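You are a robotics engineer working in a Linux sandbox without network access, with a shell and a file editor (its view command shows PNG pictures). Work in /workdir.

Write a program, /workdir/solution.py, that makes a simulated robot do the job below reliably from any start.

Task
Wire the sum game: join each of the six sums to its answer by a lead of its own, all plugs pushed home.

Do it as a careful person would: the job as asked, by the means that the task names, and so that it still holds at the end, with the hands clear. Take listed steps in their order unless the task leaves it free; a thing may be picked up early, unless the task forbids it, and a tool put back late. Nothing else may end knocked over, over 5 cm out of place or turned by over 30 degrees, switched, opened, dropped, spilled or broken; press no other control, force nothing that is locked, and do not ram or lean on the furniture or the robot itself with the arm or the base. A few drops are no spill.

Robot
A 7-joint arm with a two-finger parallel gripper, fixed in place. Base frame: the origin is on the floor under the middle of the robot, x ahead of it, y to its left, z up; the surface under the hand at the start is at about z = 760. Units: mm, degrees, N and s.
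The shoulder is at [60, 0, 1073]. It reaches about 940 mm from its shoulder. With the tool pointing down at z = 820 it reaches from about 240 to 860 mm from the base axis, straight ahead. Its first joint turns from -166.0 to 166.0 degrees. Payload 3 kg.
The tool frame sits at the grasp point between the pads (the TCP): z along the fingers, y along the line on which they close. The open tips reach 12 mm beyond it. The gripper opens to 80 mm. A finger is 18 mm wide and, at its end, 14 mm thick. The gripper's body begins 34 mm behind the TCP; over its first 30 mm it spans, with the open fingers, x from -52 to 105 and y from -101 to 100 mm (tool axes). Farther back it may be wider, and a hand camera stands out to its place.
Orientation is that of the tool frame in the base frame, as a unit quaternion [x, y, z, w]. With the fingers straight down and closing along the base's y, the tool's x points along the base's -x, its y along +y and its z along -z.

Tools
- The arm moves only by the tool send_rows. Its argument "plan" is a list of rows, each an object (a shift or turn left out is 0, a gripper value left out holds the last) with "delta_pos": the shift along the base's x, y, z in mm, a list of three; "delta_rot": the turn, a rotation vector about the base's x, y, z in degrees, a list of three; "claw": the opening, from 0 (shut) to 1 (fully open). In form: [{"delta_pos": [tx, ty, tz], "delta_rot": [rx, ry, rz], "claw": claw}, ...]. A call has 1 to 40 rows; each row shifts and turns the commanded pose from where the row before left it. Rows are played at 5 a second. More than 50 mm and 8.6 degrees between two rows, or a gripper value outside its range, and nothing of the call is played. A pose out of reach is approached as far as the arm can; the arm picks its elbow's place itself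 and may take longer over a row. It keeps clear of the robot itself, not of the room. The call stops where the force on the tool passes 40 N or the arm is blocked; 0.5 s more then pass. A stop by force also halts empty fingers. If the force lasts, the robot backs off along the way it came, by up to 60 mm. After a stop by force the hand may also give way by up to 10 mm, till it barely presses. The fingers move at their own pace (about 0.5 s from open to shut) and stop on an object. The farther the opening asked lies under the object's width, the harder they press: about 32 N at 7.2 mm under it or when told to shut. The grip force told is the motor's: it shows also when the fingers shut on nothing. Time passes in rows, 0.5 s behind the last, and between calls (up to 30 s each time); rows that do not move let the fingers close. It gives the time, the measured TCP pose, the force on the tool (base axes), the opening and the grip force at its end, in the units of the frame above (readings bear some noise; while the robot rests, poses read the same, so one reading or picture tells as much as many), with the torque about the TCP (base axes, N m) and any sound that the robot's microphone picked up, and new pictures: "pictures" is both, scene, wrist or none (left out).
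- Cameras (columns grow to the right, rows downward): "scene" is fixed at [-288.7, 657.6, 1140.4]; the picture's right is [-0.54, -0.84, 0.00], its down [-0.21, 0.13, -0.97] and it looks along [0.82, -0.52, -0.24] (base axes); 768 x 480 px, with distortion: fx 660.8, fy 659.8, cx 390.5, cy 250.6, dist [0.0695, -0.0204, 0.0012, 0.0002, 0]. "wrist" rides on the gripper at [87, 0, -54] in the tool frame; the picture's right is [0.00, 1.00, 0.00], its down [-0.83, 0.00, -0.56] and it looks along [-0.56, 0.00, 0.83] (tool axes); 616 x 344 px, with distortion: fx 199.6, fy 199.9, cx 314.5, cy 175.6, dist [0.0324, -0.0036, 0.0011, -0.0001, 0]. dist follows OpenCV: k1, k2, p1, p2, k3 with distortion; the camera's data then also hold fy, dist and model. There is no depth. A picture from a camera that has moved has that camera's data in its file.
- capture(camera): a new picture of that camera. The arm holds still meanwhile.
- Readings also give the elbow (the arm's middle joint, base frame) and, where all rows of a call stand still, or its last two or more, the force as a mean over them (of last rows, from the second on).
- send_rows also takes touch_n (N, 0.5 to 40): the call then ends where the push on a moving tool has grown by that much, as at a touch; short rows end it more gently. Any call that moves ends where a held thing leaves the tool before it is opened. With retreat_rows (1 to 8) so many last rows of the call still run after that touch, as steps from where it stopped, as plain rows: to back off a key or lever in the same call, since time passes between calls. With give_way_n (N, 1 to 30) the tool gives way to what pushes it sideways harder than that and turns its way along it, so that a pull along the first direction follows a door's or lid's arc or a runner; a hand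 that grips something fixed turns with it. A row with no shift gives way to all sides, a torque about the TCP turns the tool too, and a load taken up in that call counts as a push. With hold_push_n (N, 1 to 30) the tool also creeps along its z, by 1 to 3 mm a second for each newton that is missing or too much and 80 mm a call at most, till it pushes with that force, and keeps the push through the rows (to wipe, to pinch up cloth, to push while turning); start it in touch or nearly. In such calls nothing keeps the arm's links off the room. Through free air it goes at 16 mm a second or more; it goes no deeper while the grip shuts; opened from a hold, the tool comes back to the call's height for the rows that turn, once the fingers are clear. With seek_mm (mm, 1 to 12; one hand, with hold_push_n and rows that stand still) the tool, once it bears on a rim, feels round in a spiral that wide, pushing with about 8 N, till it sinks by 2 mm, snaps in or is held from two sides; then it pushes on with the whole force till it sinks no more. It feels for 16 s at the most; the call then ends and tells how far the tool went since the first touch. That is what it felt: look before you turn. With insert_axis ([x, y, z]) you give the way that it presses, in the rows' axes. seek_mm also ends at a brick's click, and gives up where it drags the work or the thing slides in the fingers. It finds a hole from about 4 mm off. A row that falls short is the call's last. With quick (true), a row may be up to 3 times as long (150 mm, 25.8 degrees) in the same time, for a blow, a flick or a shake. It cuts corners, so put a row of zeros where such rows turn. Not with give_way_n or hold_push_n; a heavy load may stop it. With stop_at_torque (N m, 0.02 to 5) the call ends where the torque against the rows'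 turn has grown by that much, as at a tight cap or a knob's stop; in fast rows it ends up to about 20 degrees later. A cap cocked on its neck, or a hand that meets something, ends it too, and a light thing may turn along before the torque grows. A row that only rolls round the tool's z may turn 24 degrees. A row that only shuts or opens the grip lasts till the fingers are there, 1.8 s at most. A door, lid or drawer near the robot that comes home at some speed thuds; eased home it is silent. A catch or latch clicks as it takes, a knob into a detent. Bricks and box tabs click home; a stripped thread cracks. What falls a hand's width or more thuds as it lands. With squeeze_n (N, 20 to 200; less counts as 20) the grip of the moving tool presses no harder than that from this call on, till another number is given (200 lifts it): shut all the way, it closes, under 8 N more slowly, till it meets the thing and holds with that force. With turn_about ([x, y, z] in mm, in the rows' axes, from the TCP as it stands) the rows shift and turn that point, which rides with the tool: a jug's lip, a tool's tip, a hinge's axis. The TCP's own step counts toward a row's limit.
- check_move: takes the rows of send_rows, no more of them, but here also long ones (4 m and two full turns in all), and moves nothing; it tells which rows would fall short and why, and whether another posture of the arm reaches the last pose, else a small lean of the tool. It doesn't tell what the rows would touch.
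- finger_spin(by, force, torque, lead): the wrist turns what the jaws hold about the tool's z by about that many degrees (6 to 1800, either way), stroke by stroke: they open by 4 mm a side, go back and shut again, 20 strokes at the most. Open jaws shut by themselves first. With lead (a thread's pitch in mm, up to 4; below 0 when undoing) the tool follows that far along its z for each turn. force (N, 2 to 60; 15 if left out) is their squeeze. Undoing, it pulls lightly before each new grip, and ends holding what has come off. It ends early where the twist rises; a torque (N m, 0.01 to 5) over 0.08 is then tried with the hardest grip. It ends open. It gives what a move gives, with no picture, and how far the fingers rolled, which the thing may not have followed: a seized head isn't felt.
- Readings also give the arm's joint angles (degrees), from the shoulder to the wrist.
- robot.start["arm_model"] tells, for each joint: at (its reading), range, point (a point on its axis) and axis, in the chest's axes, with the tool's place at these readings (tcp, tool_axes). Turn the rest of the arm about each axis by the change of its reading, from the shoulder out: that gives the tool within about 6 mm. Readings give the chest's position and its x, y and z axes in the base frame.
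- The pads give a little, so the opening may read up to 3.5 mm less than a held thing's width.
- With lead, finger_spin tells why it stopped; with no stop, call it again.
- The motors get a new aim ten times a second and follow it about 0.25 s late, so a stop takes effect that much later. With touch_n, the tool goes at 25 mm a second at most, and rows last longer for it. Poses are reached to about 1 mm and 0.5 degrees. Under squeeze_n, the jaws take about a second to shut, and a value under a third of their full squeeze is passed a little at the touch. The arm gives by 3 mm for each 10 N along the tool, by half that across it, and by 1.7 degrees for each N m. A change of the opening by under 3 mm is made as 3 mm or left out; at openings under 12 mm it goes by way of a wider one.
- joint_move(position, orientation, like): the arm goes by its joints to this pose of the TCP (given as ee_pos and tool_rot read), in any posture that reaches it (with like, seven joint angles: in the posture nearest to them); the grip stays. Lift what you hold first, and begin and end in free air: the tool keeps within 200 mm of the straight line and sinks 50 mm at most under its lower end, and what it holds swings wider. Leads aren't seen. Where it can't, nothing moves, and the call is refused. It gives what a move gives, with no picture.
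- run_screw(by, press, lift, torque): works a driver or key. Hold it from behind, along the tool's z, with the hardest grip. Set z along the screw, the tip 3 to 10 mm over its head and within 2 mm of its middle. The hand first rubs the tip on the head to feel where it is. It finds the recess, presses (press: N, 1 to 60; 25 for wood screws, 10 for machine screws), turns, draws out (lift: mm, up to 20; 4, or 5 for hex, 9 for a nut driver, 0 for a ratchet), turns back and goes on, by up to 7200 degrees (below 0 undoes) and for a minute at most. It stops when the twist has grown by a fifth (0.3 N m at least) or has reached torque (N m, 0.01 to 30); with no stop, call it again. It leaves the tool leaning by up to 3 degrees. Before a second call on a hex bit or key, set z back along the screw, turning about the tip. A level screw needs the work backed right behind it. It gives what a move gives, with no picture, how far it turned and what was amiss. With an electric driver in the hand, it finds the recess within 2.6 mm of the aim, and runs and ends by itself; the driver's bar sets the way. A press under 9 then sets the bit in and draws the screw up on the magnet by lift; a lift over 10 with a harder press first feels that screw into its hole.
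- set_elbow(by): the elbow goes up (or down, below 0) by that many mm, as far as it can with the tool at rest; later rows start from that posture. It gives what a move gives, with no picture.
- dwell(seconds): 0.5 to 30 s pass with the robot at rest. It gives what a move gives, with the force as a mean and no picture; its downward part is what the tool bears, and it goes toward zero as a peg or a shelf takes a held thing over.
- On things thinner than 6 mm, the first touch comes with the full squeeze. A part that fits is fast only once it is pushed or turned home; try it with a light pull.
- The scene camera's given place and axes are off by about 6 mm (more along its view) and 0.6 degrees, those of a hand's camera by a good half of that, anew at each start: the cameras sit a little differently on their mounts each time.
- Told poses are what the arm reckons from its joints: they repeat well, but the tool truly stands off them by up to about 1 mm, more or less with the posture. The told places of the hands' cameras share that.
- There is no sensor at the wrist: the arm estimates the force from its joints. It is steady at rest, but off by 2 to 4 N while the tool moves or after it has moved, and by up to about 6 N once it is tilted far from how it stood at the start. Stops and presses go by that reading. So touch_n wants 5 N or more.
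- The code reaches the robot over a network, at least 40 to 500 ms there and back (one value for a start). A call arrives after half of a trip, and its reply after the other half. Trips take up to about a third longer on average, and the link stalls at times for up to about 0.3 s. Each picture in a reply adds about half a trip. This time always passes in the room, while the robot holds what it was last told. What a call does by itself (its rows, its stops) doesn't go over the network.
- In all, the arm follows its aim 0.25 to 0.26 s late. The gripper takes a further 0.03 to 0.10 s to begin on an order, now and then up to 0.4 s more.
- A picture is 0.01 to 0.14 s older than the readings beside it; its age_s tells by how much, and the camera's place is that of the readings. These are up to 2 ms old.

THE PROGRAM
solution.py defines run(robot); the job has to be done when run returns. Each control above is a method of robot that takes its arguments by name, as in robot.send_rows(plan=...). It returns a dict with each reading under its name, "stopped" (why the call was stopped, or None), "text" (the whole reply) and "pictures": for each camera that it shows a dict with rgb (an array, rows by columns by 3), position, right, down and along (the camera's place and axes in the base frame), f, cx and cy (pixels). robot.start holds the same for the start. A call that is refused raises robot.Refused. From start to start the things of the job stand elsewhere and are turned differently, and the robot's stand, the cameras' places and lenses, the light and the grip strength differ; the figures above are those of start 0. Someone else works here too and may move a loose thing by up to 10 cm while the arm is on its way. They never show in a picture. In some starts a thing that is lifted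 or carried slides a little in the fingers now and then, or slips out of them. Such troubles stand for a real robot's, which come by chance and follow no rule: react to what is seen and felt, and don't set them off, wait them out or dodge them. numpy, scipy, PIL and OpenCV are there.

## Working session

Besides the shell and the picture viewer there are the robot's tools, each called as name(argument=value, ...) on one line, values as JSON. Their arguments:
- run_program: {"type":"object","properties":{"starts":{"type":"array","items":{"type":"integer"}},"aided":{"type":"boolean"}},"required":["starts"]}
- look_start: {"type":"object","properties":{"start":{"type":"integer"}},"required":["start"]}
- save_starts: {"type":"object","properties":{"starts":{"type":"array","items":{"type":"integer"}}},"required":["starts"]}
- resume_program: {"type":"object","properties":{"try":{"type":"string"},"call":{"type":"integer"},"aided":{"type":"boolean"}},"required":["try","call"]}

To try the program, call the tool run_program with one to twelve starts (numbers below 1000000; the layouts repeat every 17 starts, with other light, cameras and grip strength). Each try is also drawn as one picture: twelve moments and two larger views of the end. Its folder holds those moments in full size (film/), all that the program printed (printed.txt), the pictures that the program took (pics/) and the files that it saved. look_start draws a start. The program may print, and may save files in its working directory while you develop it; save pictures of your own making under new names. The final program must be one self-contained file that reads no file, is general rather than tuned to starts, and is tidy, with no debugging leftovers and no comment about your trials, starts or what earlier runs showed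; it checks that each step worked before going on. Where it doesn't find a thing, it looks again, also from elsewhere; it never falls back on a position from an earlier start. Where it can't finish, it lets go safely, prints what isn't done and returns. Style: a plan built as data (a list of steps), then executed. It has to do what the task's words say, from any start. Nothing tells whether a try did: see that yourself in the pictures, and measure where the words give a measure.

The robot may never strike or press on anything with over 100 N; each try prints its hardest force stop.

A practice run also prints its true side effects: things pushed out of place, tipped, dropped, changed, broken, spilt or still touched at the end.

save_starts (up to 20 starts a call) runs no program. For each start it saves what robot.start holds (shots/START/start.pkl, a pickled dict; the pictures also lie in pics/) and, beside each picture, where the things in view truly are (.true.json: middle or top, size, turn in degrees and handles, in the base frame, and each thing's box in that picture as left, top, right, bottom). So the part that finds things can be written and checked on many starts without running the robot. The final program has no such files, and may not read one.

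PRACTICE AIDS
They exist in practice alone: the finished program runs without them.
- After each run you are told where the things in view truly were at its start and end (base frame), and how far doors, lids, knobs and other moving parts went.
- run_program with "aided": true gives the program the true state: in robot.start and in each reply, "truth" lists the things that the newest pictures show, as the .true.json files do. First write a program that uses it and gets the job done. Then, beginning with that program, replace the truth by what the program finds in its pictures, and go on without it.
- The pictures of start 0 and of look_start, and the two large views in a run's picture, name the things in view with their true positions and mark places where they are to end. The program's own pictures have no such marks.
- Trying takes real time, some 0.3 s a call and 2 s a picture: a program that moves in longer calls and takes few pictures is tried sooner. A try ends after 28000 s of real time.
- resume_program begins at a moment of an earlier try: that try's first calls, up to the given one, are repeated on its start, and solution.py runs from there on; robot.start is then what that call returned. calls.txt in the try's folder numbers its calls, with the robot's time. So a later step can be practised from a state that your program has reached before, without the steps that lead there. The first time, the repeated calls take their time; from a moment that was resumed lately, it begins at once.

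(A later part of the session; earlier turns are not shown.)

View /workdir/v/a.png

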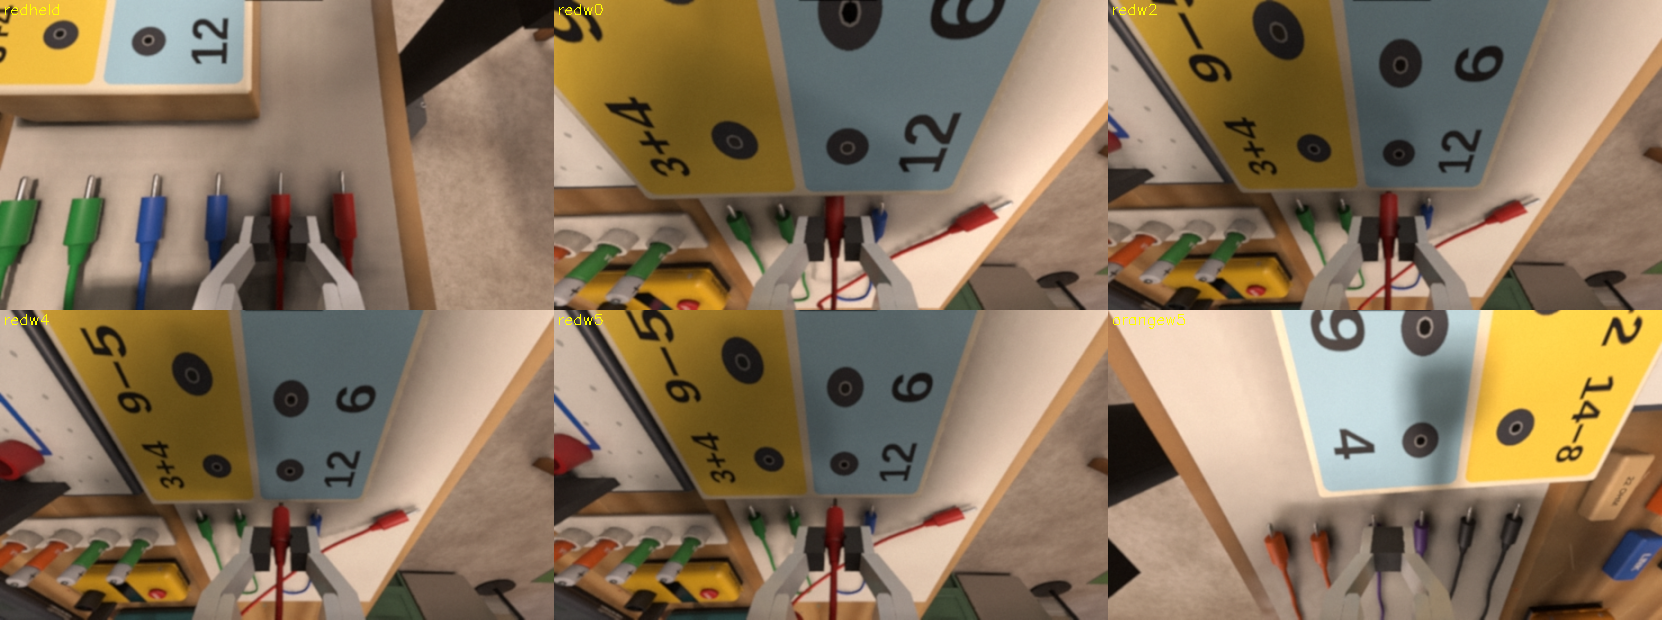

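```bash
mkdir -p /workdir/src; cd /workdir; cat > src/a_core.py <<'E'
"""Wire the sum game: read the sums, then join each one to its answer by a lead.

A plug lies flat but has to go in upright. It is taken by its rear with the hand
leaning, stood up in the fingers by stroking its pin along an end wall of the box,
felt into its socket and pressed home on its shoulder. Units: mm, degrees, N.
"""
import itertools
from dataclasses import dataclass, field

import cv2
import numpy as np
from scipy import ndimage
from scipy.optimize import least_squares
from scipy.spatial.transform import Rotation

UP = np.array([0.0, 0.0, 1.0])
TABLE_Z = 760.0

# The box, in its own frame: x towards the sums, y along the rows to the left.
BOX_HALF = np.array([74.0, 153.0])
BOX_HEIGHT = 35.5
SUMS, ANSWERS = range(6), range(6, 13)
SOCKETS = np.array([(22.0, 49.0 * (2.5 - i)) for i in range(6)]
                   + [(-22.0, 42.0 * (3 - i)) for i in range(7)])
LABELS = SOCKETS + [(30.0 if i in SUMS else -31.0, 0.0) for i in range(13)]
DISC_RADIUS = 8.0

# A lead: pin, body and strain relief of each plug, and the cord between them.
PIN, BODY, RELIEF, BODY_RADIUS = 14.0, 25.0, 10.0, 6.0
CORD = 330.0

# The hand, in the tool frame.
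FINGERTIP, PAD_HALF = 12.0, 9.0
WRIST_BACK, WRIST_REACH = 210.0, 790.0
SHOULDER = np.array([60.0, 0.0, 1073.0])
FULL_OPENING = 80.0


class Trouble(Exception):
    """A step did not work out; it may be tried again."""


def unit(vector):
    vector = np.asarray(vector, float)
    return vector / np.linalg.norm(vector)


def level(heading):
    """The horizontal unit vector of a heading."""
    return np.array([np.cos(np.radians(heading)), np.sin(np.radians(heading)), 0.0])


def heading_of(vector):
    return float(np.degrees(np.arctan2(vector[1], vector[0])))


def wrap(angle):
    return (angle + 180.0) % 360.0 - 180.0


def tool_axes(heading, tilt):
    """Tool axes with the camera towards a heading; a positive tilt lifts the camera side."""
    ahead, sin, cos = level(heading), np.sin(np.radians(tilt)), np.cos(np.radians(tilt))
    x, z = ahead * cos + UP * sin, ahead * sin - UP * cos
    return np.column_stack([x, np.cross(z, x), z])


@dataclass
class Pose:
    """A place of the TCP, with the heading of the camera side and the hand's tilt."""
    position: np.ndarray
    heading: float
    tilt: float = 0.0

    @property
    def axes(self):
        return tool_axes(self.heading, self.tilt)

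    @property
    def wrist(self):
        return self.position - WRIST_BACK * self.axes[:, 2]

    @property
    def roll(self):
        """About what the last joint reads in this pose."""
        return wrap(heading_of(self.wrist - SHOULDER) + 225.0 - self.heading) - 45.0

    @property
    def unwound_heading(self):
        """The heading, counted in such a way that turning to it stays within the last joint's range."""
        return heading_of(self.wrist - SHOULDER) + 180.0 - self.roll

    def shifted(self, shift):
        return Pose(self.position + shift, self.heading, self.tilt)


@dataclass
class Frame:
    """A level frame: its origin and the heading of its x axis."""
    origin: np.ndarray
    heading: float

    @property
    def axes(self):
        return np.array([level(self.heading), level(self.heading + 90.0)])

    def world(self, xy, height=0.0):
        return self.origin + np.asarray(xy, float) @ self.axes + height * UP

    def local(self, point):
        return (np.asarray(point, float) - self.origin) @ self.axes.T

    def lifted(self, height):
        return Frame(self.origin + height * UP, self.heading)


def fit_frame(local, world):
    """The level frame that best carries points of its own onto world points."""
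    a, b = local - local.mean(0), (world - world.mean(0))[:, :2]
    heading = np.degrees(np.arctan2(np.sum(a[:, 0] * b[:, 1] - a[:, 1] * b[:, 0]), np.sum(a * b)))
    turned = Frame(np.zeros(3), heading)
    return Frame(world.mean(0) - turned.world(local.mean(0)), heading)


class View:
    """A wrist picture with its camera. `mount` corrects the told camera pose: a shift and a turn."""

    def __init__(self, picture, reading, mount):
        self.picture = picture
        self.rgb = picture["rgb"]
        self.tcp = np.array(reading["ee_pos"], float)
        self.tool = Rotation.from_quat(reading["tool_rot"]).as_matrix()
        self.opening = reading["grip_width"]
        self.remount(mount)

    def remount(self, mount):
        told = np.column_stack([self.picture[axis] for axis in ("right", "down", "along")])
        self.position = np.asarray(self.picture["position"], float) + told @ mount[:3]
        self.axes = told @ Rotation.from_rotvec(np.radians(mount[3:6])).as_matrix()

    def project(self, points):
        """Pixels of world points; far outside the picture for points out of view."""
        x, y, z = np.moveaxis((np.asarray(points, float) - self.position) @ self.axes, -1, 0)
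        z = np.maximum(z, 0.3 * np.hypot(x, y) + 1e-6)
        x, y = x / z, y / z
        k1, k2, p1, p2, k3 = self.picture["dist"]
        r2 = x * x + y * y
        bend = np.minimum(r2, 4.0)
        gain = 1 + bend * (k1 + bend * (k2 + bend * k3))
        u = x * gain + 2 * p1 * x * y + p2 * (r2 + 2 * x * x)
        v = y * gain + p1 * (r2 + 2 * y * y) + 2 * p2 * x * y
        return np.stack([self.picture["cx"] + self.picture["f"] * u,
                         self.picture["cy"] + self.picture["fy"] * v], -1)

    def from_tool(self, points):
        return self.tcp + np.asarray(points, float) @ self.tool.T

    def clear(self):
        """1 where the picture is not covered by the fingers."""
        mask = np.ones(self.rgb.shape[:2], np.float32)
        gap = self.opening / 2
        tip = list(itertools.product((-11, 11), (gap - 1, gap + 17), (-10, 14)))
        root = list(itertools.product((-12, 14), (gap + 8, gap + 36), (-36, -22)))
        for side, part in itertools.product((-1, 1), (tip, tip[::2] + root)):
            corners = self.project(self.from_tool(np.array(part) * (1, side, 1)))
            cv2.fillConvexPoly(mask, cv2.convexHull(corners.astype(np.int32)), 0.0)
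        return mask

    def sample(self, image, points):
        """An image's values at a grid of world points; 0 out of view."""
        pixels = self.project(points).astype(np.float32)
        return cv2.remap(image.astype(np.float32), pixels[..., 0], pixels[..., 1], cv2.INTER_LINEAR)


class Sheet:
    """A grid of points on a level frame, laid out like a map: x up, y to the left."""

    def __init__(self, frame, half, step, centre=(0.0, 0.0)):
        self.frame, self.step = frame, step
        count = np.round(np.asarray(half, float) / step).astype(int)
        self.corner = np.asarray(centre, float) + count * step
        self.shape = tuple(2 * count + 1)
        self.xy = self.local(np.stack(np.indices(self.shape), -1))
        self.points = frame.world(self.xy)

    def local(self, cells):
        return self.corner - np.asarray(cells, float) * self.step

    def cells(self, xy):
        return (self.corner - np.asarray(xy, float)) / self.step


class Arm:
    """Moves the hand through poses and keeps the latest readings."""

    def __init__(self, robot):
        self.robot = robot
        self.reading = robot.start
        self.aim = self.pose
        self.mount = np.zeros(6)

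    @property
    def position(self):
        return np.array(self.reading["ee_pos"], float)

    @property
    def axes(self):
        return Rotation.from_quat(self.reading["tool_rot"]).as_matrix()

    @property
    def pose(self):
        x, y, z = self.axes.T
        return Pose(self.position, heading_of(np.cross(UP, y)) + 0.0, float(np.degrees(np.arctan2(x[2], -z[2]))))

    @property
    def opening(self):
        return self.reading["grip_width"]

    def rows(self, poses, step):
        """Rows that lead through the poses, at most `step` mm each."""
        rows, last, axes = [], self.aim, self.aim.axes
        if Rotation.from_matrix(axes @ self.axes.T).magnitude() > np.radians(2.0):
            axes = self.axes
        for pose in poses:
            shift = pose.position - last.position
            turn, lean = pose.unwound_heading - last.unwound_heading, pose.tilt - last.tilt
            count = int(np.ceil(max(np.linalg.norm(shift) / step, np.hypot(turn, lean) / 8.0, 1e-6)))
            for part in np.arange(1, count + 1) / count:
                following = tool_axes(last.heading + part * turn, last.tilt + part * lean)
                rotation = np.degrees(Rotation.from_matrix(following @ axes.T).as_rotvec())
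                rotation *= min(1.0, 8.5 / (np.linalg.norm(rotation) + 1e-9))
                rows.append({"delta_pos": (shift / count).tolist(), "delta_rot": rotation.tolist()})
                axes = Rotation.from_rotvec(np.radians(rotation)).as_matrix() @ axes
            last = pose
        return rows

    def move(self, *poses, step=35.0, opening=None, pressing=False, **options):
        """Goes through the poses; True if it was not stopped on the way."""
        rows = self.rows(poses, step)
        if opening is not None:
            rows[0]["claw"] = opening / FULL_OPENING
        for first in range(0, len(rows), 40):
            self.reading = self.robot.send_rows(plan=rows[first:first + 40], **options)
            if self.reading["stopped"]:
                self.aim = self.pose
                return False
        error = self.position - poses[-1].position
        if pressing:
            self.aim = poses[-1]
        elif np.linalg.norm(error) > 4.0:
            self.aim = self.pose
            return False
        else:
            self.aim = poses[-1].shifted(0.5 * error)
        return True

    def grip(self, opening, **options):
        self.reading = self.robot.send_rows(plan=[{"claw": opening / FULL_OPENING}, {}], **options)
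        if self.reading["stopped"]:
            self.aim = self.pose

    def route(self, goal, height):
        """Poses that lead to a goal by way of a height; wide turns are made with the hand upright."""
        start = self.aim
        first = start.shifted(UP * max(height - start.position[2], 0.0))
        last = goal.shifted(UP * max(height - goal.position[2], 0.0))
        poses = [first]
        if abs(goal.unwound_heading - start.unwound_heading) > 60.0:
            way = last.position - first.position
            poses += [Pose(first.position + 0.2 * way, start.heading, min(start.tilt, 10.0)),
                      Pose(first.position + 0.8 * way, goal.heading, min(goal.tilt, 10.0))]
        return poses + [last, goal]

    def reaches(self, *poses):
        rows = self.rows(poses, 50.0)
        while len(rows) > 40:
            rows = [merged(rows[i:i + 2]) for i in range(0, len(rows), 2)]
        return not self.robot.check_move(plan=rows)["would fall short"]

    def look(self):
        picture = self.robot.capture(camera="wrist")["pictures"]["wrist"]
        return View(picture, self.reading, self.mount)


def merged(rows):
    """One long row that does what several rows do."""
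    turn = Rotation.identity()
    for row in rows:
        turn = Rotation.from_rotvec(np.radians(row["delta_rot"])) * turn
    return {"delta_pos": np.sum([row["delta_pos"] for row in rows], 0).tolist(),
            "delta_rot": np.degrees(turn.as_rotvec()).tolist()}


def viewpoint(target, heading, distance, tilt=25.0):
    """The pose whose camera looks at a point from a distance, well clear of the fingers."""
    axes = tool_axes(heading, tilt)
    in_tool = np.array([87.0, 0.0, -54.0]) + distance * unit([-0.42, 0.0, 0.91])
    return Pose(np.asarray(target, float) - axes @ in_tool, heading, tilt)
E
cat > src/b_box.py <<'E'


# ---------------------------------------------------------------- seeing the box

def spot_box(view, top_z):
    """A rough frame of the box's top from its yellow and blue halves, or None."""
    red, green, blue = np.moveaxis(view.rgb.astype(np.float32), -1, 0)
    yellow = 3 * (np.minimum(red, green) - blue) / (red + green + blue + 30)
    under = np.append(view.position[:2], top_z)
    sheet = Sheet(Frame(under, 0.0), (520, 520), 4.0)
    seen = view.sample(yellow * view.clear(), sheet.points)
    pattern = Sheet(Frame(np.zeros(3), 0.0), (200, 200), 4.0)
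    best, found = 0.45, None
    for heading in range(0, 360, 4):
        x, y = np.moveaxis(Frame(np.zeros(3), heading).local(pattern.points), -1, 0)
        inside = (abs(x) < BOX_HALF[0]) & (abs(y) < BOX_HALF[1])
        around = (x > -BOX_HALF[0] - 30) & (x < BOX_HALF[0]) & (abs(y) < BOX_HALF[1] + 30)
        shape = np.where(inside, np.where(x > 0, 0.8, -0.35), 0.0)
        shape = np.where(around, shape - shape[around].mean(), 0.0).astype(np.float32)
        area = (around / around.sum()).astype(np.float32)
        spread = cv2.filter2D(seen ** 2, -1, area) - cv2.filter2D(seen, -1, area) ** 2
        score = cv2.filter2D(seen, -1, shape / around.sum()) / shape[around].std() / np.sqrt(spread + 0.02)
        cell = np.unravel_index(score.argmax(), score.shape)
        if score[cell] > best:
            best, found = score[cell], Frame(sheet.points[cell], float(heading))
    return found


def ink(view, sheet):
    """How much darker than its surroundings each point of a sheet is, and where it is in view."""
    valid = view.sample(view.clear(), sheet.points) > 0.99
    light = view.sample(view.rgb.max(-1), sheet.points)
    size = int(22 / sheet.step) | 1
    paper = cv2.morphologyEx(cv2.GaussianBlur(light, (0, 0), 1 / sheet.step), cv2.MORPH_CLOSE,
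                             np.ones((size, size), np.uint8))
    return np.where(valid, np.clip(1 - light / (paper + 1), 0, 1), 0).astype(np.float32), valid


def fit_disc(view, centre):
    """The middle of the dark socket disc near a point, from its rim; None if too little of it shows."""
    light, clear = view.rgb.max(-1), view.clear()
    spokes = np.array([level(angle) for angle in range(0, 360, 9)])
    radii = np.arange(4.5, 11.5, 0.125)
    for _ in range(3):
        points = centre + spokes[:, None] * radii[:, None]
        profile = ndimage.gaussian_filter1d(view.sample(light, points), 3, axis=1)
        rise = np.gradient(profile, axis=1)
        radius = radii[rise.argmax(1)]
        good = ((profile[:, -1] > 1.5 * profile.min(1)) & (view.sample(clear, points).min(1) > 0.99)
                & (radius > radii[0]) & (radius < radii[-1]))
        if good.sum() < 22:
            return None
        rim = spokes[good, :2] * radius[good, None]
        fit = least_squares(lambda c: np.append(np.linalg.norm(rim - c[:2], axis=1) - c[2],
                                                0.5 * (c[2] - DISC_RADIUS)),
                            (0, 0, DISC_RADIUS), loss="cauchy", f_scale=0.25)
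        centre = centre + np.append(fit.x[:2], 0.0)
    return centre if np.sum(abs(fit.fun[:-1]) < 0.5) >= 22 and abs(fit.x[2] - DISC_RADIUS) < 1.2 else None


def find_discs(view, box, reach=16.0):
    """The middles of the socket discs that show near where `box` has them, by socket."""
    sheet = Sheet(box, BOX_HALF + 10, 1.0)
    dark, _ = ink(view, sheet)
    radius = np.hypot(*np.mgrid[-12:13, -12:13])
    ring, halo = (radius > 3.5) & (radius < 7.5), (radius > 9) & (radius < 12)
    score = cv2.filter2D(dark, -1, (ring / ring.sum() - halo / halo.sum()).astype(np.float32))
    found = {}
    for index, socket in enumerate(SOCKETS):
        near = np.where(np.linalg.norm(sheet.xy - socket, axis=-1) < reach, score, 0)
        if near.max() > 0.22:
            centre = fit_disc(view, sheet.points[np.unravel_index(near.argmax(), near.shape)])
            if centre is not None:
                found[index] = centre
    return found


def calibrate(views, box):
    """The camera's mount, the box's frame and the pixel error that remains, from the discs in several views."""
    sightings = []
    for view in views:
        discs = find_discs(view, box)
        if len(discs) >= 4:
            sightings.append((view, SOCKETS[list(discs)], view.project(list(discs.values()))))
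    if len(sightings) < len(views) - 2:
        raise Trouble("the sockets do not show well enough")

    def errors(x):
        frame = Frame(x[6:9], x[9])
        for view, _, _ in sightings:
            view.remount(x[:6])
        misses = [(view.project(frame.world(sockets)) - pixels).ravel() for view, sockets, pixels in sightings]
        return np.concatenate(misses + [x[:3] / 10, x[3:6] / 1.5])

    fit = least_squares(errors, np.r_[np.zeros(6), box.origin, box.heading], loss="soft_l1", f_scale=0.5)
    for view in views:
        view.remount(fit.x[:6])
    return fit.x[:6], Frame(fit.x[6:9], fit.x[9]), float(np.sqrt(np.mean(fit.fun ** 2)))
E
cat > dev/t_spot.py <<'E'
import pickle,time
exec(open('src/a_core.py').read()+open('src/b_box.py').read())
np.set_printoptions(precision=1,suppress=True)
for s in range(17):
    d=pickle.load(open(f'shots/{s}/start.pkl','rb'))
    v=View(d['pictures']['wrist'],d,np.zeros(6)); t=time.time()
    b=spot_box(v,805)
    print(s,b,round(time.time()-t,1), len(find_discs(v,b)) if b else '')
    if s==0:
        cv2.imwrite('v/a.png',(v.rgb*(0.5+0.5*v.clear()[...,None]))[...,::-1].astype(np.uint8))
        class Rb: start=d
        print(Arm(Rb).pose, Arm(Rb).pose.roll, Arm(Rb).pose.unwound_heading)
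E
python dev/t_spot.py
```

```text
0 Frame(origin=array([563.5, 209.9, 805. ]), heading=0.0) 0.7 10
Pose(position=array([ 401.9,  175.3, 1121.7]), heading=-179.88540836457958, tilt=0.00011459155902601188) 27.030638553951235 180.1145916354204
1 Frame(origin=array([662.4,  16.8, 805. ]), heading=0.0) 0.7 5
2 Frame(origin=array([416.5, 379.2, 805. ]), heading=48.0) 0.7 7
3 Frame(origin=array([401. , 393.2, 805. ]), heading=48.0) 0.7 4
4 Frame(origin=array([796. , 517.3, 805. ]), heading=268.0) 0.7 0
5 Frame(origin=array([610.2, 247.7, 805. ]), heading=0.0) 0.7 13
6 Frame(origin=array([441.7, 424.9, 805. ]), heading=44.0) 0.7 8
7 Frame(origin=array([378.6, 423.4, 805. ]), heading=48.0) 0.7 6
8 Frame(origin=array([478.4, 471.1, 805. ]), heading=48.0) 0.7 4
9 Frame(origin=array([619.9,  -7.3, 805. ]), heading=0.0) 0.7 2
10 Frame(origin=array([612.5, 250.9, 805. ]), heading=0.0) 0.7 13
11 Frame(origin=array([395.1, 466.8, 805. ]), heading=44.0) 0.7 13
12 Frame(origin=array([307.7, 489.8, 805. ]), heading=44.0) 0.7 4
13 Frame(origin=array([400.6, 539.1, 805. ]), heading=44.0) 0.7 13
14 Frame(origin=array([294.8, 505.7, 805. ]), heading=44.0) 0.7 13
15 Frame(origin=array([404.6, 541.1, 805. ]), heading=44.0) 0.7 13
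16 Frame(origin=array([395.7, 532.9, 805. ]), heading=44.0) 0.7 12
```

View /workdir/v/a.png

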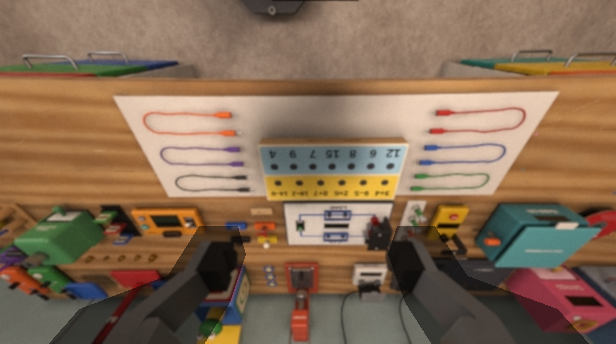

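```bash
cd /workdir; cat > dev/hooks.py <<'E'


# ---- practice only
import pickle, time as _time
np.set_printoptions(precision=1, suppress=True, linewidth=170)
class Spy:
    def __init__(s, robot):
        s.r = robot; s.start = robot.start; s.Refused = robot.Refused; s.n = 0; s.last = robot.start; s.calls = 0; s.truth = None
    def send_rows(s, **k):
        L = s.last = s.r.send_rows(**k); s.calls += 1
        o = {a: b for a, b in k.items() if a != 'plan'}
        print(f"   #{s.calls} t{L['time_s']:.0f} n{len(k['plan'])} p{L['ee_pos']} F{L['contact_force']} w{L['grip_width']} q{[round(q) for q in L['joint angles']]} {o or ''} {(L['stopped'] or '')[:70]} {L.get('sound') or ''}")
        return L
    def check_move(s, **k):
        L = s.r.check_move(**k); s.calls += 1
        if L['would fall short']: print('   check', L['text'][:200].replace('\n', ' '))
        return L
    def capture(s, **k):
        L = s.r.capture(**k); s.calls += 1; s.truth = L.get('truth')
        c = dict(L['pictures'][k['camera']]); c['rgb'] = cv2.imencode('.png', c['rgb'])[1]
        pickle.dump(dict(cam=c, reading={a: s.last[a] for a in ('ee_pos', 'tool_rot', 'grip_width')}, truth=s.truth, mount=getattr(s, 'arm', None) and s.arm.mount), open(f'v{s.n:03d}.pkl', 'wb'))
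        print(f'   #{s.calls} pic v{s.n:03d}'); s.n += 1
        return L
    def __getattr__(s, n):
        s.calls += 1
        return getattr(s.r, n)
E
cat > dev/e10.py <<'E'
def run(robot):
    robot=Spy(robot); arm=Arm(robot); robot.arm=arm
    top=TABLE_Z+45
    g=spot_box(View(robot.start['pictures']['wrist'],robot.start,arm.mount),top)
    az=heading_of(g.origin if g else arm.position)
    for d in (0,-35,35):
        arm.move(Pose(level(az+d)*570+UP*1040,az+d+180,20))
        v=arm.look(); box=spot_box(v,top)
        if box:
            D=find_discs(v,box); print(box,len(D))
            if len(D)>=8: break
    box=fit_frame(SOCKETS[list(D)],np.array(list(D.values())))
    views=[]
    for xy,turn,dist,tilt in (((-30,270),15,250,25),((0,110),85,150,0),((0,85),30,165,28),((0,0),0,160,30),((0,0),0,260,10),((0,-85),-30,165,28),((0,-110),-75,150,0),((-30,-270),-15,250,25)):
        p=viewpoint(box.world(xy),box.heading+180+turn,dist,tilt)
        ok=arm.move(p,step=45); print('roll',round(p.roll),ok); views.append(arm.look())
    mount,box,err=calibrate(views[1:7],box); print(mount,box,err)
    mount,box,err=calibrate(views[1:7],box); print(mount,box,err)
E
cat src/a_core.py src/b_box.py dev/hooks.py dev/e10.py > solution.py
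```

```text
(no output)
```

run_program(starts=[1,2,3,4,5,6,7,8,9,13,14,16], aided=true)

```text
start 1: the program ran to its end; ended at 22 s after 18 calls; force stops 0; side effects: none; picture: runs/011_start1/film.png
truly, at the start (base frame, mm): red lead middle [551.0, 409.0, 772.0]; red plug middle [533.0, 310.0, 775.0], turned 105.0 degrees; red plug middle [570.0, 310.0, 775.0], turned 171.0 degrees; blue lead middle [627.0, 409.0, 772.0]; blue plug middle [609.0, 310.0, 775.0], turned 158.0 degrees; blue plug middle [647.0, 310.0, 775.0], turned 82.0 degrees; green lead middle [703.0, 409.0, 772.0]; green plug middle [685.0, 310.0, 775.0], turned 15.0 degrees; green plug middle [722.0, 310.0, 775.0], turned 168.0 degrees; orange lead middle [553.0, -221.0, 772.0]; orange plug middle [534.0, -122.0, 775.0], turned 146.0 degrees; orange plug middle [572.0, -121.0, 775.0], turned 13.0 degrees; purple lead middle [629.0, -221.0, 772.0]; purple plug middle [610.0, -121.0, 775.0], turned 146.0 degrees; purple plug middle [648.0, -121.0, 775.0], turned 13.0 degrees; black lead middle [705.0, -220.0, 772.0]
truly, at the end (base frame, mm): red lead middle [551.0, 409.0, 772.0]; red plug middle [533.0, 310.0, 775.0], turned 105.0 degrees; red plug middle [570.0, 310.0, 775.0], turned 171.0 degrees; blue lead middle [627.0, 409.0, 772.0]; blue plug middle [609.0, 310.0, 775.0], turned 158.0 degrees; blue plug middle [647.0, 310.0, 775.0], turned 82.0 degrees; green lead middle [703.0, 409.0, 772.0]; green plug middle [685.0, 310.0, 775.0], turned 15.0 degrees; green plug middle [722.0, 310.0, 775.0], turned 168.0 degrees; orange lead middle [553.0, -221.0, 772.0]; orange plug middle [534.0, -122.0, 775.0], turned 146.0 degrees; orange plug middle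 [572.0, -121.0, 775.0], turned 13.0 degrees; purple lead middle [629.0, -221.0, 772.0]; purple plug middle [610.0, -121.0, 775.0], turned 146.0 degrees; purple plug middle [648.0, -121.0, 775.0], turned 13.0 degrees; black lead middle [705.0, -220.0, 772.0]
   #1 t2 n6 p[569.5, 14.8, 1039.4] F[-0.8, 0.2, 0.3] w80.1 q[5, 8, -4, 111, 0, 82, 0]   
   #2 pic v000
Frame(origin=array([659. ,  84.6, 805. ]), heading=0.0) 11
   #3 t6 n9 p[673.9, 346.6, 975.4] F[-0.3, -0.7, -1.0] w80.1 q[25, 64, 7, 30, 0, 110, 16]   
roll 14 False
   #4 pic v001
   #5 t9 n10 p[662.6, 226.6, 887.4] F[-0.8, 0.1, 0.7] w80.1 q[6, 30, 16, 106, -11, 45, -58]   
roll -65 True
   #6 pic v002
   #7 t12 n8 p[712.8, 207.8, 880.8] F[-0.2, 0.2, -1.5] w80.1 q[18, 59, 2, 52, -7, 96, -10]   
roll -11 True
   #8 pic v003
   #9 t13 n4 p[723.8, 92.9, 873.8] F[-0.5, -0.1, -1.8] w80.1 q[7, 57, 0, 56, 4, 96, 6]   
roll 7 True
   #10 pic v004
   #11 t15 n3 p[670.1, 92.6, 988.7] F[-0.6, -0.8, -0.3] w80.1 q[9, 22, -1, 99, 2, 69, 7]   
roll 8 True
   #12 pic v005
   #13 t17 n5 p[713.7, -22.6, 882.0] F[-0.9, 2.0, -0.2] w80.1 q[-2, 48, -5, 73, 14, 86, 19]   
roll 24 True
   #14 pic v006
   #15 t19 n7 p[666.1, -41.1, 887.1] F[-0.1, -0.1, -0.7] w80.1 q[13, 25, -18, 115, 11, 42, 64]   
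roll 71 True
   #16 pic v007
   #17 t22 n9 p[687.0, -191.8, 969.3] F[0.4, 0.4, -0.4] w80.1 q[-10, 43, -10, 68, 5, 94, -5]   
roll -2 True
   #18 pic v008
[-0.1 -3.5 -9.1 -0.   0.2 -0. ] Frame(origin=array([659.1,  94.1, 805.2]), heading=np.float64(0.25960396046435136)) 0.45258863335521654
[-0.1 -3.5 -9.1 -0.   0.2 -0. ] Frame(origin=array([659.1,  94.1, 805.2]), heading=np.float64(0.2548373980417307)) 0.45049755198962627

start 2: the program ran to its end; ended at 29 s after 18 calls; force stops 0; side effects: none; picture: runs/011_start2/film.png
truly, at the start (base frame, mm): red lead middle [50.0, 584.0, 772.0]; red plug middle [108.0, 501.0, 775.0], turned 150.0 degrees; red plug middle [135.0, 528.0, 775.0], turned -144.0 degrees; blue lead middle [104.0, 639.0, 772.0]; blue plug middle [161.0, 556.0, 775.0], turned -157.0 degrees; blue plug middle [188.0, 583.0, 775.0], turned 127.0 degrees; green lead middle [157.0, 693.0, 772.0]; green plug middle [215.0, 610.0, 775.0], turned 61.0 degrees; green plug middle [241.0, 637.0, 775.0], turned -146.0 degrees; orange lead middle [499.0, 143.0, 772.0]; orange plug middle [415.0, 199.0, 775.0], turned -168.0 degrees; orange plug middle [442.0, 226.0, 775.0], turned 58.0 degrees; purple lead middle [553.0, 197.0, 772.0]; purple plug middle [469.0, 253.0, 775.0], turned -168.0 degrees; purple plug middle [495.0, 280.0, 775.0], turned 58.0 degrees; black lead middle [606.0, 251.0, 772.0]
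truly, at the end (base frame, mm): red lead middle [50.0, 584.0, 772.0]; red plug middle [108.0, 501.0, 775.0], turned 150.0 degrees; red plug middle [135.0, 528.0, 775.0], turned -144.0 degrees; blue lead middle [104.0, 639.0, 772.0]; blue plug middle [161.0, 556.0, 775.0], turned -157.0 degrees; blue plug middle [188.0, 583.0, 775.0], turned 127.0 degrees; green lead middle [157.0, 693.0, 772.0]; green plug middle [215.0, 610.0, 775.0], turned 61.0 degrees; green plug middle [241.0, 637.0, 775.0], turned -146.0 degrees; orange lead middle [499.0, 143.0, 772.0]; orange plug middle [415.0, 199.0, 775.0], turned -168.0 degrees; orange plug middle [442.0, 226.0, 775.0], turned 58.0 degrees; purple lead middle [553.0, 197.0, 772.0]; purple plug middle [469.0, 253.0, 775.0], turned -168.0 degrees; purple plug middle [495.0, 280.0, 775.0], turned 58.0 degrees; black lead middle [606.0, 251.0, 772.0]
truly, parts that move: cell tester test button slides from 0 (shut) to 3 (open) mm: -0 at the start, -0 to -0 on the way, -0 at the end; circuit board contact flap turns from 0 (shut) to 115 (open) degrees: -0 at the start, -0 to -0 on the way, -0 at the end
   #1 t3 n6 p[421.2, 383.7, 1040.3] F[2.1, -0.3, 0.7] w79.9 q[42, 10, 5, 108, 1, 82, 4]   
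   #2 pic v000
Frame(origin=array([352.1, 440. , 805. ]), heading=44.0) 13
   #3 t7 n9 p[165.6, 658.1, 969.2] F[0.5, -0.1, 0.7] w79.9 q[67, 45, 18, 66, -4, 94, 23]   
roll 18 True
   #4 pic v001
   #5 t11 n10 p[256.3, 536.5, 887.1] F[1.8, -0.5, -1.1] w79.9 q[45, 21, 25, 123, -14, 39, -51]   
roll -60 True
   #6 pic v002
   #7 t14 n8 p[304.9, 558.4, 880.5] F[2.0, 0.1, 0.4] w79.9 q[58, 41, 13, 85, -11, 83, -2]   
roll -8 True
   #8 pic v003
   #9 t17 n4 p[395.1, 485.2, 873.6] F[0.4, 0.1, -0.2] w79.9 q[48, 39, 8, 89, 0, 82, 10]   
roll 9 True
   #10 pic v004
   #11 t19 n3 p[357.5, 447.0, 988.9] F[-0.3, 1.6, -2.8] w79.9 q[46, 9, 10, 118, 0, 62, 11]   
roll 10 True
   #12 pic v005
   #13 t22 n5 p[470.1, 396.2, 881.1] F[-1.3, 0.9, 2.3] w79.9 q[39, 32, 1, 100, 12, 74, 20]   
roll 25 True
   #14 pic v006
   #15 t25 n7 p[448.9, 351.2, 886.9] F[1.3, 0.3, 0.4] w79.9 q[51, 13, -8, 133, 3, 34, 70]   
roll 72 True
   #16 pic v007
   #17 t28 n9 p[570.2, 257.1, 969.9] F[0.0, 0.4, 1.9] w79.9 q[32, 25, -6, 96, 1, 84, -4]   
roll -3 True
   #18 pic v008
[-1.3 -0.2 -1.3 -0.   0.2 -0.3] Frame(origin=array([349.9, 440. , 805.1]), heading=np.float64(45.46270748876993)) 0.12515163552945
[-1.3 -0.3 -1.4 -0.   0.2 -0.3] Frame(origin=array([349.9, 440. , 805.2]), heading=np.float64(45.46103663223305)) 0.12588553067616595

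start 3: the program ran to its end; ended at 26 s after 18 calls; force stops 0; side effects: none; picture: runs/011_start3/film.png
truly, at the start (base frame, mm): red lead middle [30.0, 617.0, 772.0]; red plug middle [87.0, 534.0, 775.0], turned 121.0 degrees; red plug middle [114.0, 560.0, 775.0], turned -143.0 degrees; blue lead middle [84.0, 671.0, 772.0]; blue plug middle [141.0, 587.0, 775.0], turned -160.0 degrees; blue plug middle [168.0, 614.0, 775.0], turned 152.0 degrees; green lead middle [138.0, 725.0, 772.0]; green plug middle [195.0, 641.0, 775.0], turned 57.0 degrees; green plug middle [222.0, 668.0, 775.0], turned -145.0 degrees; orange lead middle [476.0, 172.0, 772.0]; orange plug middle [392.0, 229.0, 775.0], turned -160.0 degrees; orange plug middle [419.0, 256.0, 775.0], turned 56.0 degrees; purple lead middle [529.0, 226.0, 772.0]; purple plug middle [446.0, 282.0, 775.0], turned -159.0 degrees; purple plug middle [473.0, 309.0, 775.0], turned 56.0 degrees; black lead middle [583.0, 280.0, 772.0]
truly, at the end (base frame, mm): red lead middle [30.0, 617.0, 772.0]; red plug middle [87.0, 534.0, 775.0], turned 121.0 degrees; red plug middle [114.0, 560.0, 775.0], turned -143.0 degrees; blue lead middle [84.0, 671.0, 772.0]; blue plug middle [141.0, 587.0, 775.0], turned -160.0 degrees; blue plug middle [168.0, 614.0, 775.0], turned 152.0 degrees; green lead middle [138.0, 725.0, 772.0]; green plug middle [195.0, 641.0, 775.0], turned 57.0 degrees; green plug middle [222.0, 668.0, 775.0], turned -145.0 degrees; orange lead middle [476.0, 172.0, 772.0]; orange plug middle [392.0, 229.0, 775.0], turned -160.0 degrees; orange plug middle [419.0, 256.0, 775.0], turned 56.0 degrees; purple lead middle [529.0, 226.0, 772.0]; purple plug middle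 [446.0, 282.0, 775.0], turned -159.0 degrees; purple plug middle [473.0, 309.0, 775.0], turned 56.0 degrees; black lead middle [583.0, 280.0, 772.0]
   #1 t3 n9 p[406.5, 400.5, 1040.4] F[-0.5, 0.4, -2.1] w80.0 q[31, 11, 19, 107, -2, 83, 6]   
   #2 pic v000
Frame(origin=array([330.6, 467. , 805. ]), heading=44.0) 13
   #3 t7 n9 p[148.8, 683.5, 968.9] F[-0.3, -0.6, -2.7] w80.0 q[66, 54, 27, 54, -10, 99, 28]   
roll 20 True
   #4 pic v001
   #5 t11 n10 p[238.0, 559.9, 887.1] F[-0.8, 0.4, -2.3] w80.0 q[36, 27, 38, 118, -24, 42, -41]   
roll -58 True
   #6 pic v002
   #7 t14 n8 p[287.7, 582.3, 880.8] F[-2.1, -1.1, -1.3] w80.0 q[53, 46, 23, 79, -17, 87, 4]   
roll -5 True
   #8 pic v003
   #9 t16 n4 p[376.8, 509.6, 875.2] F[-1.1, 1.5, -0.9] w80.0 q[42, 42, 19, 86, -5, 83, 16]   
roll 11 True
   #10 pic v004
   #11 t18 n3 p[338.5, 471.5, 988.0] F[0.3, -0.4, -3.0] w80.0 q[38, 11, 22, 116, -2, 63, 16]   
roll 13 True
   #12 pic v005
   #13 t20 n5 p[451.0, 420.5, 881.5] F[-1.0, 0.4, -3.0] w80.0 q[31, 33, 14, 100, 6, 73, 26]   
roll 28 True
   #14 pic v006
   #15 t22 n7 p[430.7, 374.3, 886.9] F[-1.6, -0.2, -1.8] w80.0 q[40, 13, 5, 132, -2, 34, 76]   
roll 75 True
   #16 pic v007
   #17 t26 n9 p[551.6, 281.4, 969.2] F[0.4, 0.3, -2.0] w80.0 q[23, 24, 7, 98, -3, 83, 2]   
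roll 0 True
   #18 pic v008
[ 5.8  0.1  1.7 -0.2 -0.   0.3] Frame(origin=array([329.2, 469.3, 804.1]), heading=np.float64(44.79840330423518)) 0.1625440538138409
[ 5.8  0.2  1.7 -0.2 -0.   0.3] Frame(origin=array([329.2, 469.3, 804.1]), heading=np.float64(44.79902989576764)) 0.16448150674946882

start 4: the program ran to its end; ended at 20 s after 18 calls; force stops 0; side effects: none; picture: runs/011_start4/film.png
truly, at the start (base frame, mm): red lead middle [508.0, 465.0, 772.0]; red plug middle [489.0, 366.0, 775.0], turned 76.0 degrees; red plug middle [527.0, 366.0, 775.0], turned 172.0 degrees; blue lead middle [584.0, 465.0, 772.0]; blue plug middle [565.0, 366.0, 775.0], turned 155.0 degrees; blue plug middle [603.0, 366.0, 775.0], turned 107.0 degrees; green lead middle [660.0, 465.0, 772.0]; green plug middle [641.0, 366.0, 775.0], turned 12.0 degrees; green plug middle [679.0, 366.0, 775.0], turned 170.0 degrees; orange lead middle [508.0, -165.0, 772.0]; orange plug middle [489.0, -66.0, 775.0], turned 155.0 degrees; orange plug middle [527.0, -66.0, 775.0], turned 11.0 degrees; purple lead middle [584.0, -165.0, 772.0]; purple plug middle [565.0, -66.0, 775.0], turned 156.0 degrees; purple plug middle [603.0, -66.0, 775.0], turned 11.0 degrees; black lead middle [660.0, -165.0, 772.0]
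truly, at the end (base frame, mm): red lead middle [508.0, 465.0, 772.0]; red plug middle [489.0, 366.0, 775.0], turned 76.0 degrees; red plug middle [527.0, 366.0, 775.0], turned 172.0 degrees; blue lead middle [584.0, 465.0, 772.0]; blue plug middle [565.0, 366.0, 775.0], turned 155.0 degrees; blue plug middle [603.0, 366.0, 775.0], turned 107.0 degrees; green lead middle [660.0, 465.0, 772.0]; green plug middle [641.0, 366.0, 775.0], turned 12.0 degrees; green plug middle [679.0, 366.0, 775.0], turned 170.0 degrees; orange lead middle [508.0, -165.0, 772.0]; orange plug middle [489.0, -66.0, 775.0], turned 155.0 degrees; orange plug middle [527.0, -66.0, 775.0], turned 11.0 degrees; purple lead middle [584.0, -165.0, 772.0]; purple plug middle [565.0, -66.0, 775.0], turned 156.0 degrees; purple plug middle [603.0, -66.0, 775.0], turned 11.0 degrees; black lead middle [660.0, -165.0, 772.0]
   #1 t2 n5 p[478.4, 310.2, 1040.5] F[0.2, 0.8, 1.4] w80.1 q[44, 9, -8, 109, 2, 82, 2]   
   #2 pic v000
Frame(origin=array([610.6, 154.6, 805. ]), heading=0.0) 13
   #3 t5 n5 p[627.5, 424.5, 974.3] F[-1.9, -1.1, -0.8] w80.1 q[36, 67, -6, 23, 13, 113, 19]   
roll 20 False
   #4 pic v001
   #5 t8 n10 p[616.3, 284.0, 887.9] F[-0.8, -0.5, -0.7] w80.1 q[21, 27, 6, 110, -4, 43, -55]   
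roll -58 True
   #6 pic v002
   #7 t10 n8 p[666.4, 264.5, 880.5] F[-0.9, -1.0, -0.2] w80.1 q[27, 52, -4, 64, 0, 92, -6]   
roll -5 True
   #8 pic v003
   #9 t12 n4 p[676.0, 148.7, 874.3] F[-1.2, 1.0, 0.8] w80.1 q[19, 48, -10, 74, 12, 89, 7]   
roll 12 True
   #10 pic v004
   #11 t13 n3 p[623.1, 149.4, 987.5] F[1.0, -0.9, 0.8] w80.1 q[26, 16, -12, 108, 6, 66, 10]   
roll 14 True
   #12 pic v005
   #13 t15 n5 p[664.9, 33.9, 881.3] F[-1.7, -0.4, -0.1] w80.1 q[11, 38, -15, 90, 22, 80, 18]   
roll 29 True
   #14 pic v006
   #15 t17 n7 p[619.1, 15.8, 886.8] F[-1.4, -0.3, 1.6] w80.1 q[30, 20, -28, 125, 16, 38, 66]   
roll 77 True
   #16 pic v007
   #17 t20 n9 p[635.8, -135.2, 968.6] F[-0.9, -2.3, 0.7] w80.1 q[6, 31, -24, 90, 11, 87, -6]   
roll 2 True
   #18 pic v008
[ 0.3 -0.2 -1.2  0.  -0.1 -0.2] Frame(origin=array([615.1, 149.4, 804.5]), heading=np.float64(-0.11448251155628608)) 0.10646785030802257
[ 0.3 -0.2 -1.2  0.  -0.1 -0.2] Frame(origin=array([615.1, 149.4, 804.5]), heading=np.float64(-0.12182295787321032)) 0.10884311869461033

start 5: the program ran to its end; ended at 26 s after 18 calls; force stops 0; side effects: none; picture: runs/011_start5/film.png
truly, at the start (base frame, mm): red lead middle [508.0, 565.0, 772.0]; red plug middle [489.0, 466.0, 775.0], turned 76.0 degrees; red plug middle [527.0, 466.0, 775.0], turned 172.0 degrees; blue lead middle [584.0, 565.0, 772.0]; blue plug middle [565.0, 466.0, 775.0], turned 155.0 degrees; blue plug middle [603.0, 466.0, 775.0], turned 107.0 degrees; green lead middle [660.0, 565.0, 772.0]; green plug middle [641.0, 466.0, 775.0], turned 12.0 degrees; green plug middle [679.0, 466.0, 775.0], turned 170.0 degrees; orange lead middle [508.0, -65.0, 772.0]; orange plug middle [489.0, 34.0, 775.0], turned 155.0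 degrees; orange plug middle [527.0, 34.0, 775.0], turned 11.0 degrees; purple lead middle [584.0, -65.0, 772.0]; purple plug middle [565.0, 34.0, 775.0], turned 156.0 degrees; purple plug middle [603.0, 34.0, 775.0], turned 11.0 degrees; black lead middle [660.0, -65.0, 772.0]
truly, at the end (base frame, mm): red lead middle [508.0, 565.0, 772.0]; red plug middle [489.0, 466.0, 775.0], turned 76.0 degrees; red plug middle [527.0, 466.0, 775.0], turned 172.0 degrees; blue lead middle [584.0, 565.0, 772.0]; blue plug middle [565.0, 466.0, 775.0], turned 155.0 degrees; blue plug middle [603.0, 466.0, 775.0], turned 107.0 degrees; green lead middle [660.0, 565.0, 772.0]; green plug middle [641.0, 466.0, 775.0], turned 12.0 degrees; green plug middle [679.0, 466.0, 775.0], turned 170.0 degrees; orange lead middle [508.0, -65.0, 772.0]; orange plug middle [489.0, 34.0, 775.0], turned 155.0 degrees; orange plug middle [527.0, 34.0, 775.0], turned 11.0 degrees; purple lead middle [584.0, -65.0, 772.0]; purple plug middle [565.0, 34.0, 775.0], turned 156.0 degrees; purple plug middle [603.0, 34.0, 775.0], turned 11.0 degrees; black lead middle [660.0, -65.0, 772.0]
   #1 t3 n6 p[528.4, 214.2, 1040.1] F[0.3, 0.4, -0.6] w80.0 q[34, 8, -10, 110, 2, 82, 1]   
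   #2 pic v000
Frame(origin=array([614.4, 245.5, 805. ]), heading=0.0) 13
   #3 t7 n8 p[609.7, 449.1, 987.5] F[0.3, 0.3, -0.4] w80.0 q[37, 62, -2, 30, 10, 110, 21]   
roll 25 False
   #4 pic v001
   #5 t10 n10 p[616.6, 380.7, 888.2] F[1.0, 1.2, -0.6] w80.0 q[33, 34, 1, 98, -1, 48, -50]   
roll -50 True
   #6 pic v002
   #7 t13 n8 p[664.2, 363.1, 882.3] F[1.0, 0.5, 0.6] w80.0 q[33, 73, -6, 26, 5, 107, -3]   
roll 1 True
   #8 pic v003
   #9 t15 n4 p[675.3, 247.1, 874.8] F[1.0, 1.0, 0.4] w80.0 q[24, 54, -9, 63, 16, 93, 14]   
roll 19 True
   #10 pic v004
   #11 t17 n3 p[622.5, 246.7, 987.6] F[1.7, -0.8, -1.4] w80.0 q[33, 21, -12, 101, 9, 68, 18]   
roll 23 True
   #12 pic v005
   #13 t20 n5 p[666.0, 131.5, 881.3] F[1.2, 1.2, 0.3] w80.0 q[18, 39, -14, 89, 25, 78, 25]   
roll 37 True
   #14 pic v006
   #15 t22 n7 p[619.3, 113.4, 887.6] F[0.6, 0.5, -1.8] w80.0 q[41, 22, -30, 123, 17, 39, 75]   
roll 87 True
   #16 pic v007
   #17 t26 n9 p[636.2, -37.7, 969.6] F[1.2, 2.3, -1.0] w80.0 q[14, 28, -23, 95, 14, 85, 2]   
roll 10 True
   #18 pic v008
[ 1.9  1.7  1.3 -0.   0.1 -0.1] Frame(origin=array([614.1, 250.4, 805.3]), heading=np.float64(-0.11431611745793925)) 0.17962792547569933
[ 1.9  1.7  1.3 -0.   0.1 -0.1] Frame(origin=array([614.1, 250.4, 805.3]), heading=np.float64(-0.11634276556733093)) 0.181350251072833

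start 6: the program ran to its end; ended at 21 s after 18 calls; force stops 0; side effects: none; picture: runs/011_start6/film.png
truly, at the start (base frame, mm): red lead middle [101.0, 617.0, 772.0]; red plug middle [158.0, 534.0, 775.0], turned 121.0 degrees; red plug middle [185.0, 560.0, 775.0], turned -143.0 degrees; blue lead middle [155.0, 671.0, 772.0]; blue plug middle [212.0, 587.0, 775.0], turned -160.0 degrees; blue plug middle [239.0, 614.0, 775.0], turned 152.0 degrees; green lead middle [209.0, 725.0, 772.0]; green plug middle [266.0, 641.0, 775.0], turned 57.0 degrees; green plug middle [292.0, 668.0, 775.0], turned -145.0 degrees; orange lead middle [546.0, 172.0, 772.0]; orange plug middle [463.0, 229.0, 775.0], turned -160.0 degrees; orange plug middle [490.0, 256.0, 775.0], turned 56.0 degrees; purple lead middle [600.0, 226.0, 772.0]; purple plug middle [517.0, 282.0, 775.0], turned -159.0 degrees; purple plug middle [543.0, 309.0, 775.0], turned 56.0 degrees; black lead middle [654.0, 280.0, 772.0]
truly, at the end (base frame, mm): red lead middle [101.0, 617.0, 772.0]; red plug middle [158.0, 534.0, 775.0], turned 121.0 degrees; red plug middle [185.0, 560.0, 775.0], turned -143.0 degrees; blue lead middle [155.0, 671.0, 772.0]; blue plug middle [212.0, 587.0, 775.0], turned -160.0 degrees; blue plug middle [239.0, 614.0, 775.0], turned 152.0 degrees; green lead middle [209.0, 725.0, 772.0]; green plug middle [266.0, 641.0, 775.0], turned 57.0 degrees; green plug middle [292.0, 668.0, 775.0], turned -145.0 degrees; orange lead middle [546.0, 172.0, 772.0]; orange plug middle [463.0, 229.0, 775.0], turned -160.0 degrees; orange plug middle [490.0, 256.0, 775.0], turned 56.0 degrees; purple lead middle [600.0, 226.0, 772.0]; purple plug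 middle [517.0, 282.0, 775.0], turned -159.0 degrees; purple plug middle [543.0, 309.0, 775.0], turned 56.0 degrees; black lead middle [654.0, 280.0, 772.0]
   #1 t3 n7 p[411.0, 395.5, 1040.4] F[-0.1, 0.2, -0.5] w80.0 q[39, 11, 10, 107, 0, 83, 5]   
   #2 pic v000
Frame(origin=array([398.8, 467.6, 805. ]), heading=44.0) 13
   #3 t6 n8 p[213.6, 686.8, 969.8] F[1.3, -2.2, -0.7] w80.0 q[69, 62, 18, 35, -8, 108, 20]   
roll 15 True
   #4 pic v001
   #5 t9 n10 p[304.0, 563.3, 886.8] F[-0.5, 0.3, -1.1] w80.0 q[41, 28, 27, 112, -18, 44, -52]   
roll -63 True
   #6 pic v002
   #7 t12 n8 p[353.5, 586.9, 881.3] F[-1.5, -0.1, -1.6] w80.0 q[57, 51, 13, 67, -14, 91, -4]   
roll -10 True
   #8 pic v003
   #9 t13 n4 p[442.1, 512.7, 874.1] F[-2.1, -0.4, -0.8] w80.0 q[46, 50, 9, 71, -2, 90, 10]   
roll 7 True
   #10 pic v004
   #11 t14 n3 p[404.2, 474.4, 987.9] F[-1.4, -0.6, 0.5] w80.0 q[44, 17, 11, 107, -2, 66, 10]   
roll 8 True
   #12 pic v005
   #13 t16 n5 p[516.6, 424.9, 880.8] F[-1.7, 0.6, -1.8] w80.0 q[35, 42, 5, 84, 8, 81, 22]   
roll 24 True
   #14 pic v006
   #15 t18 n7 p[496.0, 378.6, 887.6] F[0.1, -1.3, -2.7] w80.0 q[47, 20, -6, 122, 4, 39, 68]   
roll 71 True
   #16 pic v007
   #17 t21 n9 p[616.8, 284.8, 969.4] F[-1.2, -1.2, -2.3] w80.0 q[27, 36, 0, 79, -1, 90, -2]   
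roll -3 True
   #18 pic v008
[ 0.3  1.7  4.4 -0.2  0.1  0.2] Frame(origin=array([399.5, 470.4, 805.6]), heading=np.float64(44.92471510626798)) 0.19852538958111413
[ 0.3  1.7  4.4 -0.2  0.1  0.2] Frame(origin=array([399.5, 470.4, 805.6]), heading=np.float64(44.92190498323979)) 0.2001475037696471

start 7: the program ran to its end; ended at 22 s after 18 calls; force stops 0; side effects: none; picture: runs/011_start7/film.png
truly, at the start (base frame, mm): red lead middle [-5.0, 652.0, 772.0]; red plug middle [52.0, 569.0, 775.0], turned 121.0 degrees; red plug middle [79.0, 596.0, 775.0], turned -143.0 degrees; blue lead middle [49.0, 706.0, 772.0]; blue plug middle [106.0, 623.0, 775.0], turned -160.0 degrees; blue plug middle [133.0, 650.0, 775.0], turned 152.0 degrees; green lead middle [102.0, 760.0, 772.0]; green plug middle [159.0, 676.0, 775.0], turned 57.0 degrees; green plug middle [186.0, 703.0, 775.0], turned -145.0 degrees; orange lead middle [440.0, 207.0, 772.0]; orange plug middle [357.0, 264.0, 775.0], turned -160.0 degrees; orange plug middle [384.0, 291.0, 775.0], turned 56.0 degrees; purple lead middle [494.0, 261.0, 772.0]; purple plug middle [411.0, 318.0, 775.0], turned -159.0 degrees; purple plug middle [437.0, 345.0, 775.0], turned 56.0 degrees; black lead middle [548.0, 315.0, 772.0]
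truly, at the end (base frame, mm): red lead middle [-5.0, 652.0, 772.0]; red plug middle [52.0, 569.0, 775.0], turned 121.0 degrees; red plug middle [79.0, 596.0, 775.0], turned -143.0 degrees; blue lead middle [49.0, 706.0, 772.0]; blue plug middle [106.0, 623.0, 775.0], turned -160.0 degrees; blue plug middle [133.0, 650.0, 775.0], turned 152.0 degrees; green lead middle [102.0, 760.0, 772.0]; green plug middle [159.0, 676.0, 775.0], turned 57.0 degrees; green plug middle [186.0, 703.0, 775.0], turned -145.0 degrees; orange lead middle [440.0, 207.0, 772.0]; orange plug middle [357.0, 264.0, 775.0], turned -160.0 degrees; orange plug middle [384.0, 291.0, 775.0], turned 56.0 degrees; purple lead middle [494.0, 261.0, 772.0]; purple plug middle [411.0, 318.0, 775.0], turned -159.0 degrees; purple plug middle [437.0, 345.0, 775.0], turned 56.0 degrees; black lead middle [548.0, 315.0, 772.0]
   #1 t3 n7 p[379.8, 425.1, 1041.0] F[-1.4, 0.9, 0.1] w80.0 q[46, 11, 6, 106, 0, 83, 5]   
   #2 pic v000
Frame(origin=array([295.3, 505.6, 805. ]), heading=44.0) 13
   #3 t7 n10 p[126.6, 708.0, 972.4] F[-1.5, -0.1, 0.8] w80.0 q[78, 68, 15, 22, -3, 112, 27]   
roll 23 False
   #4 pic v001
   #5 t10 n10 p[203.9, 600.9, 887.3] F[-1.6, -0.8, 0.9] w80.0 q[57, 27, 21, 112, -14, 43, -45]   
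roll -53 True
   #6 pic v002
   #7 t12 n8 p[253.3, 623.0, 881.8] F[-3.4, 1.1, -1.1] w80.0 q[67, 50, 9, 69, -7, 90, 1]   
roll -2 True
   #8 pic v003
   #9 t14 n4 p[342.5, 548.6, 873.8] F[-2.9, 0.0, -1.4] w80.0 q[56, 44, 6, 81, 4, 84, 15]   
roll 15 True
   #10 pic v004
   #11 t15 n3 p[304.2, 511.3, 987.6] F[-1.4, 0.2, -0.5] w80.0 q[60, 13, 4, 112, 2, 64, 17]   
roll 18 True
   #12 pic v005
   #13 t17 n5 p[416.5, 460.2, 881.5] F[-2.7, -0.6, 0.9] w80.0 q[48, 33, -1, 99, 16, 74, 25]   
roll 32 True
   #14 pic v006
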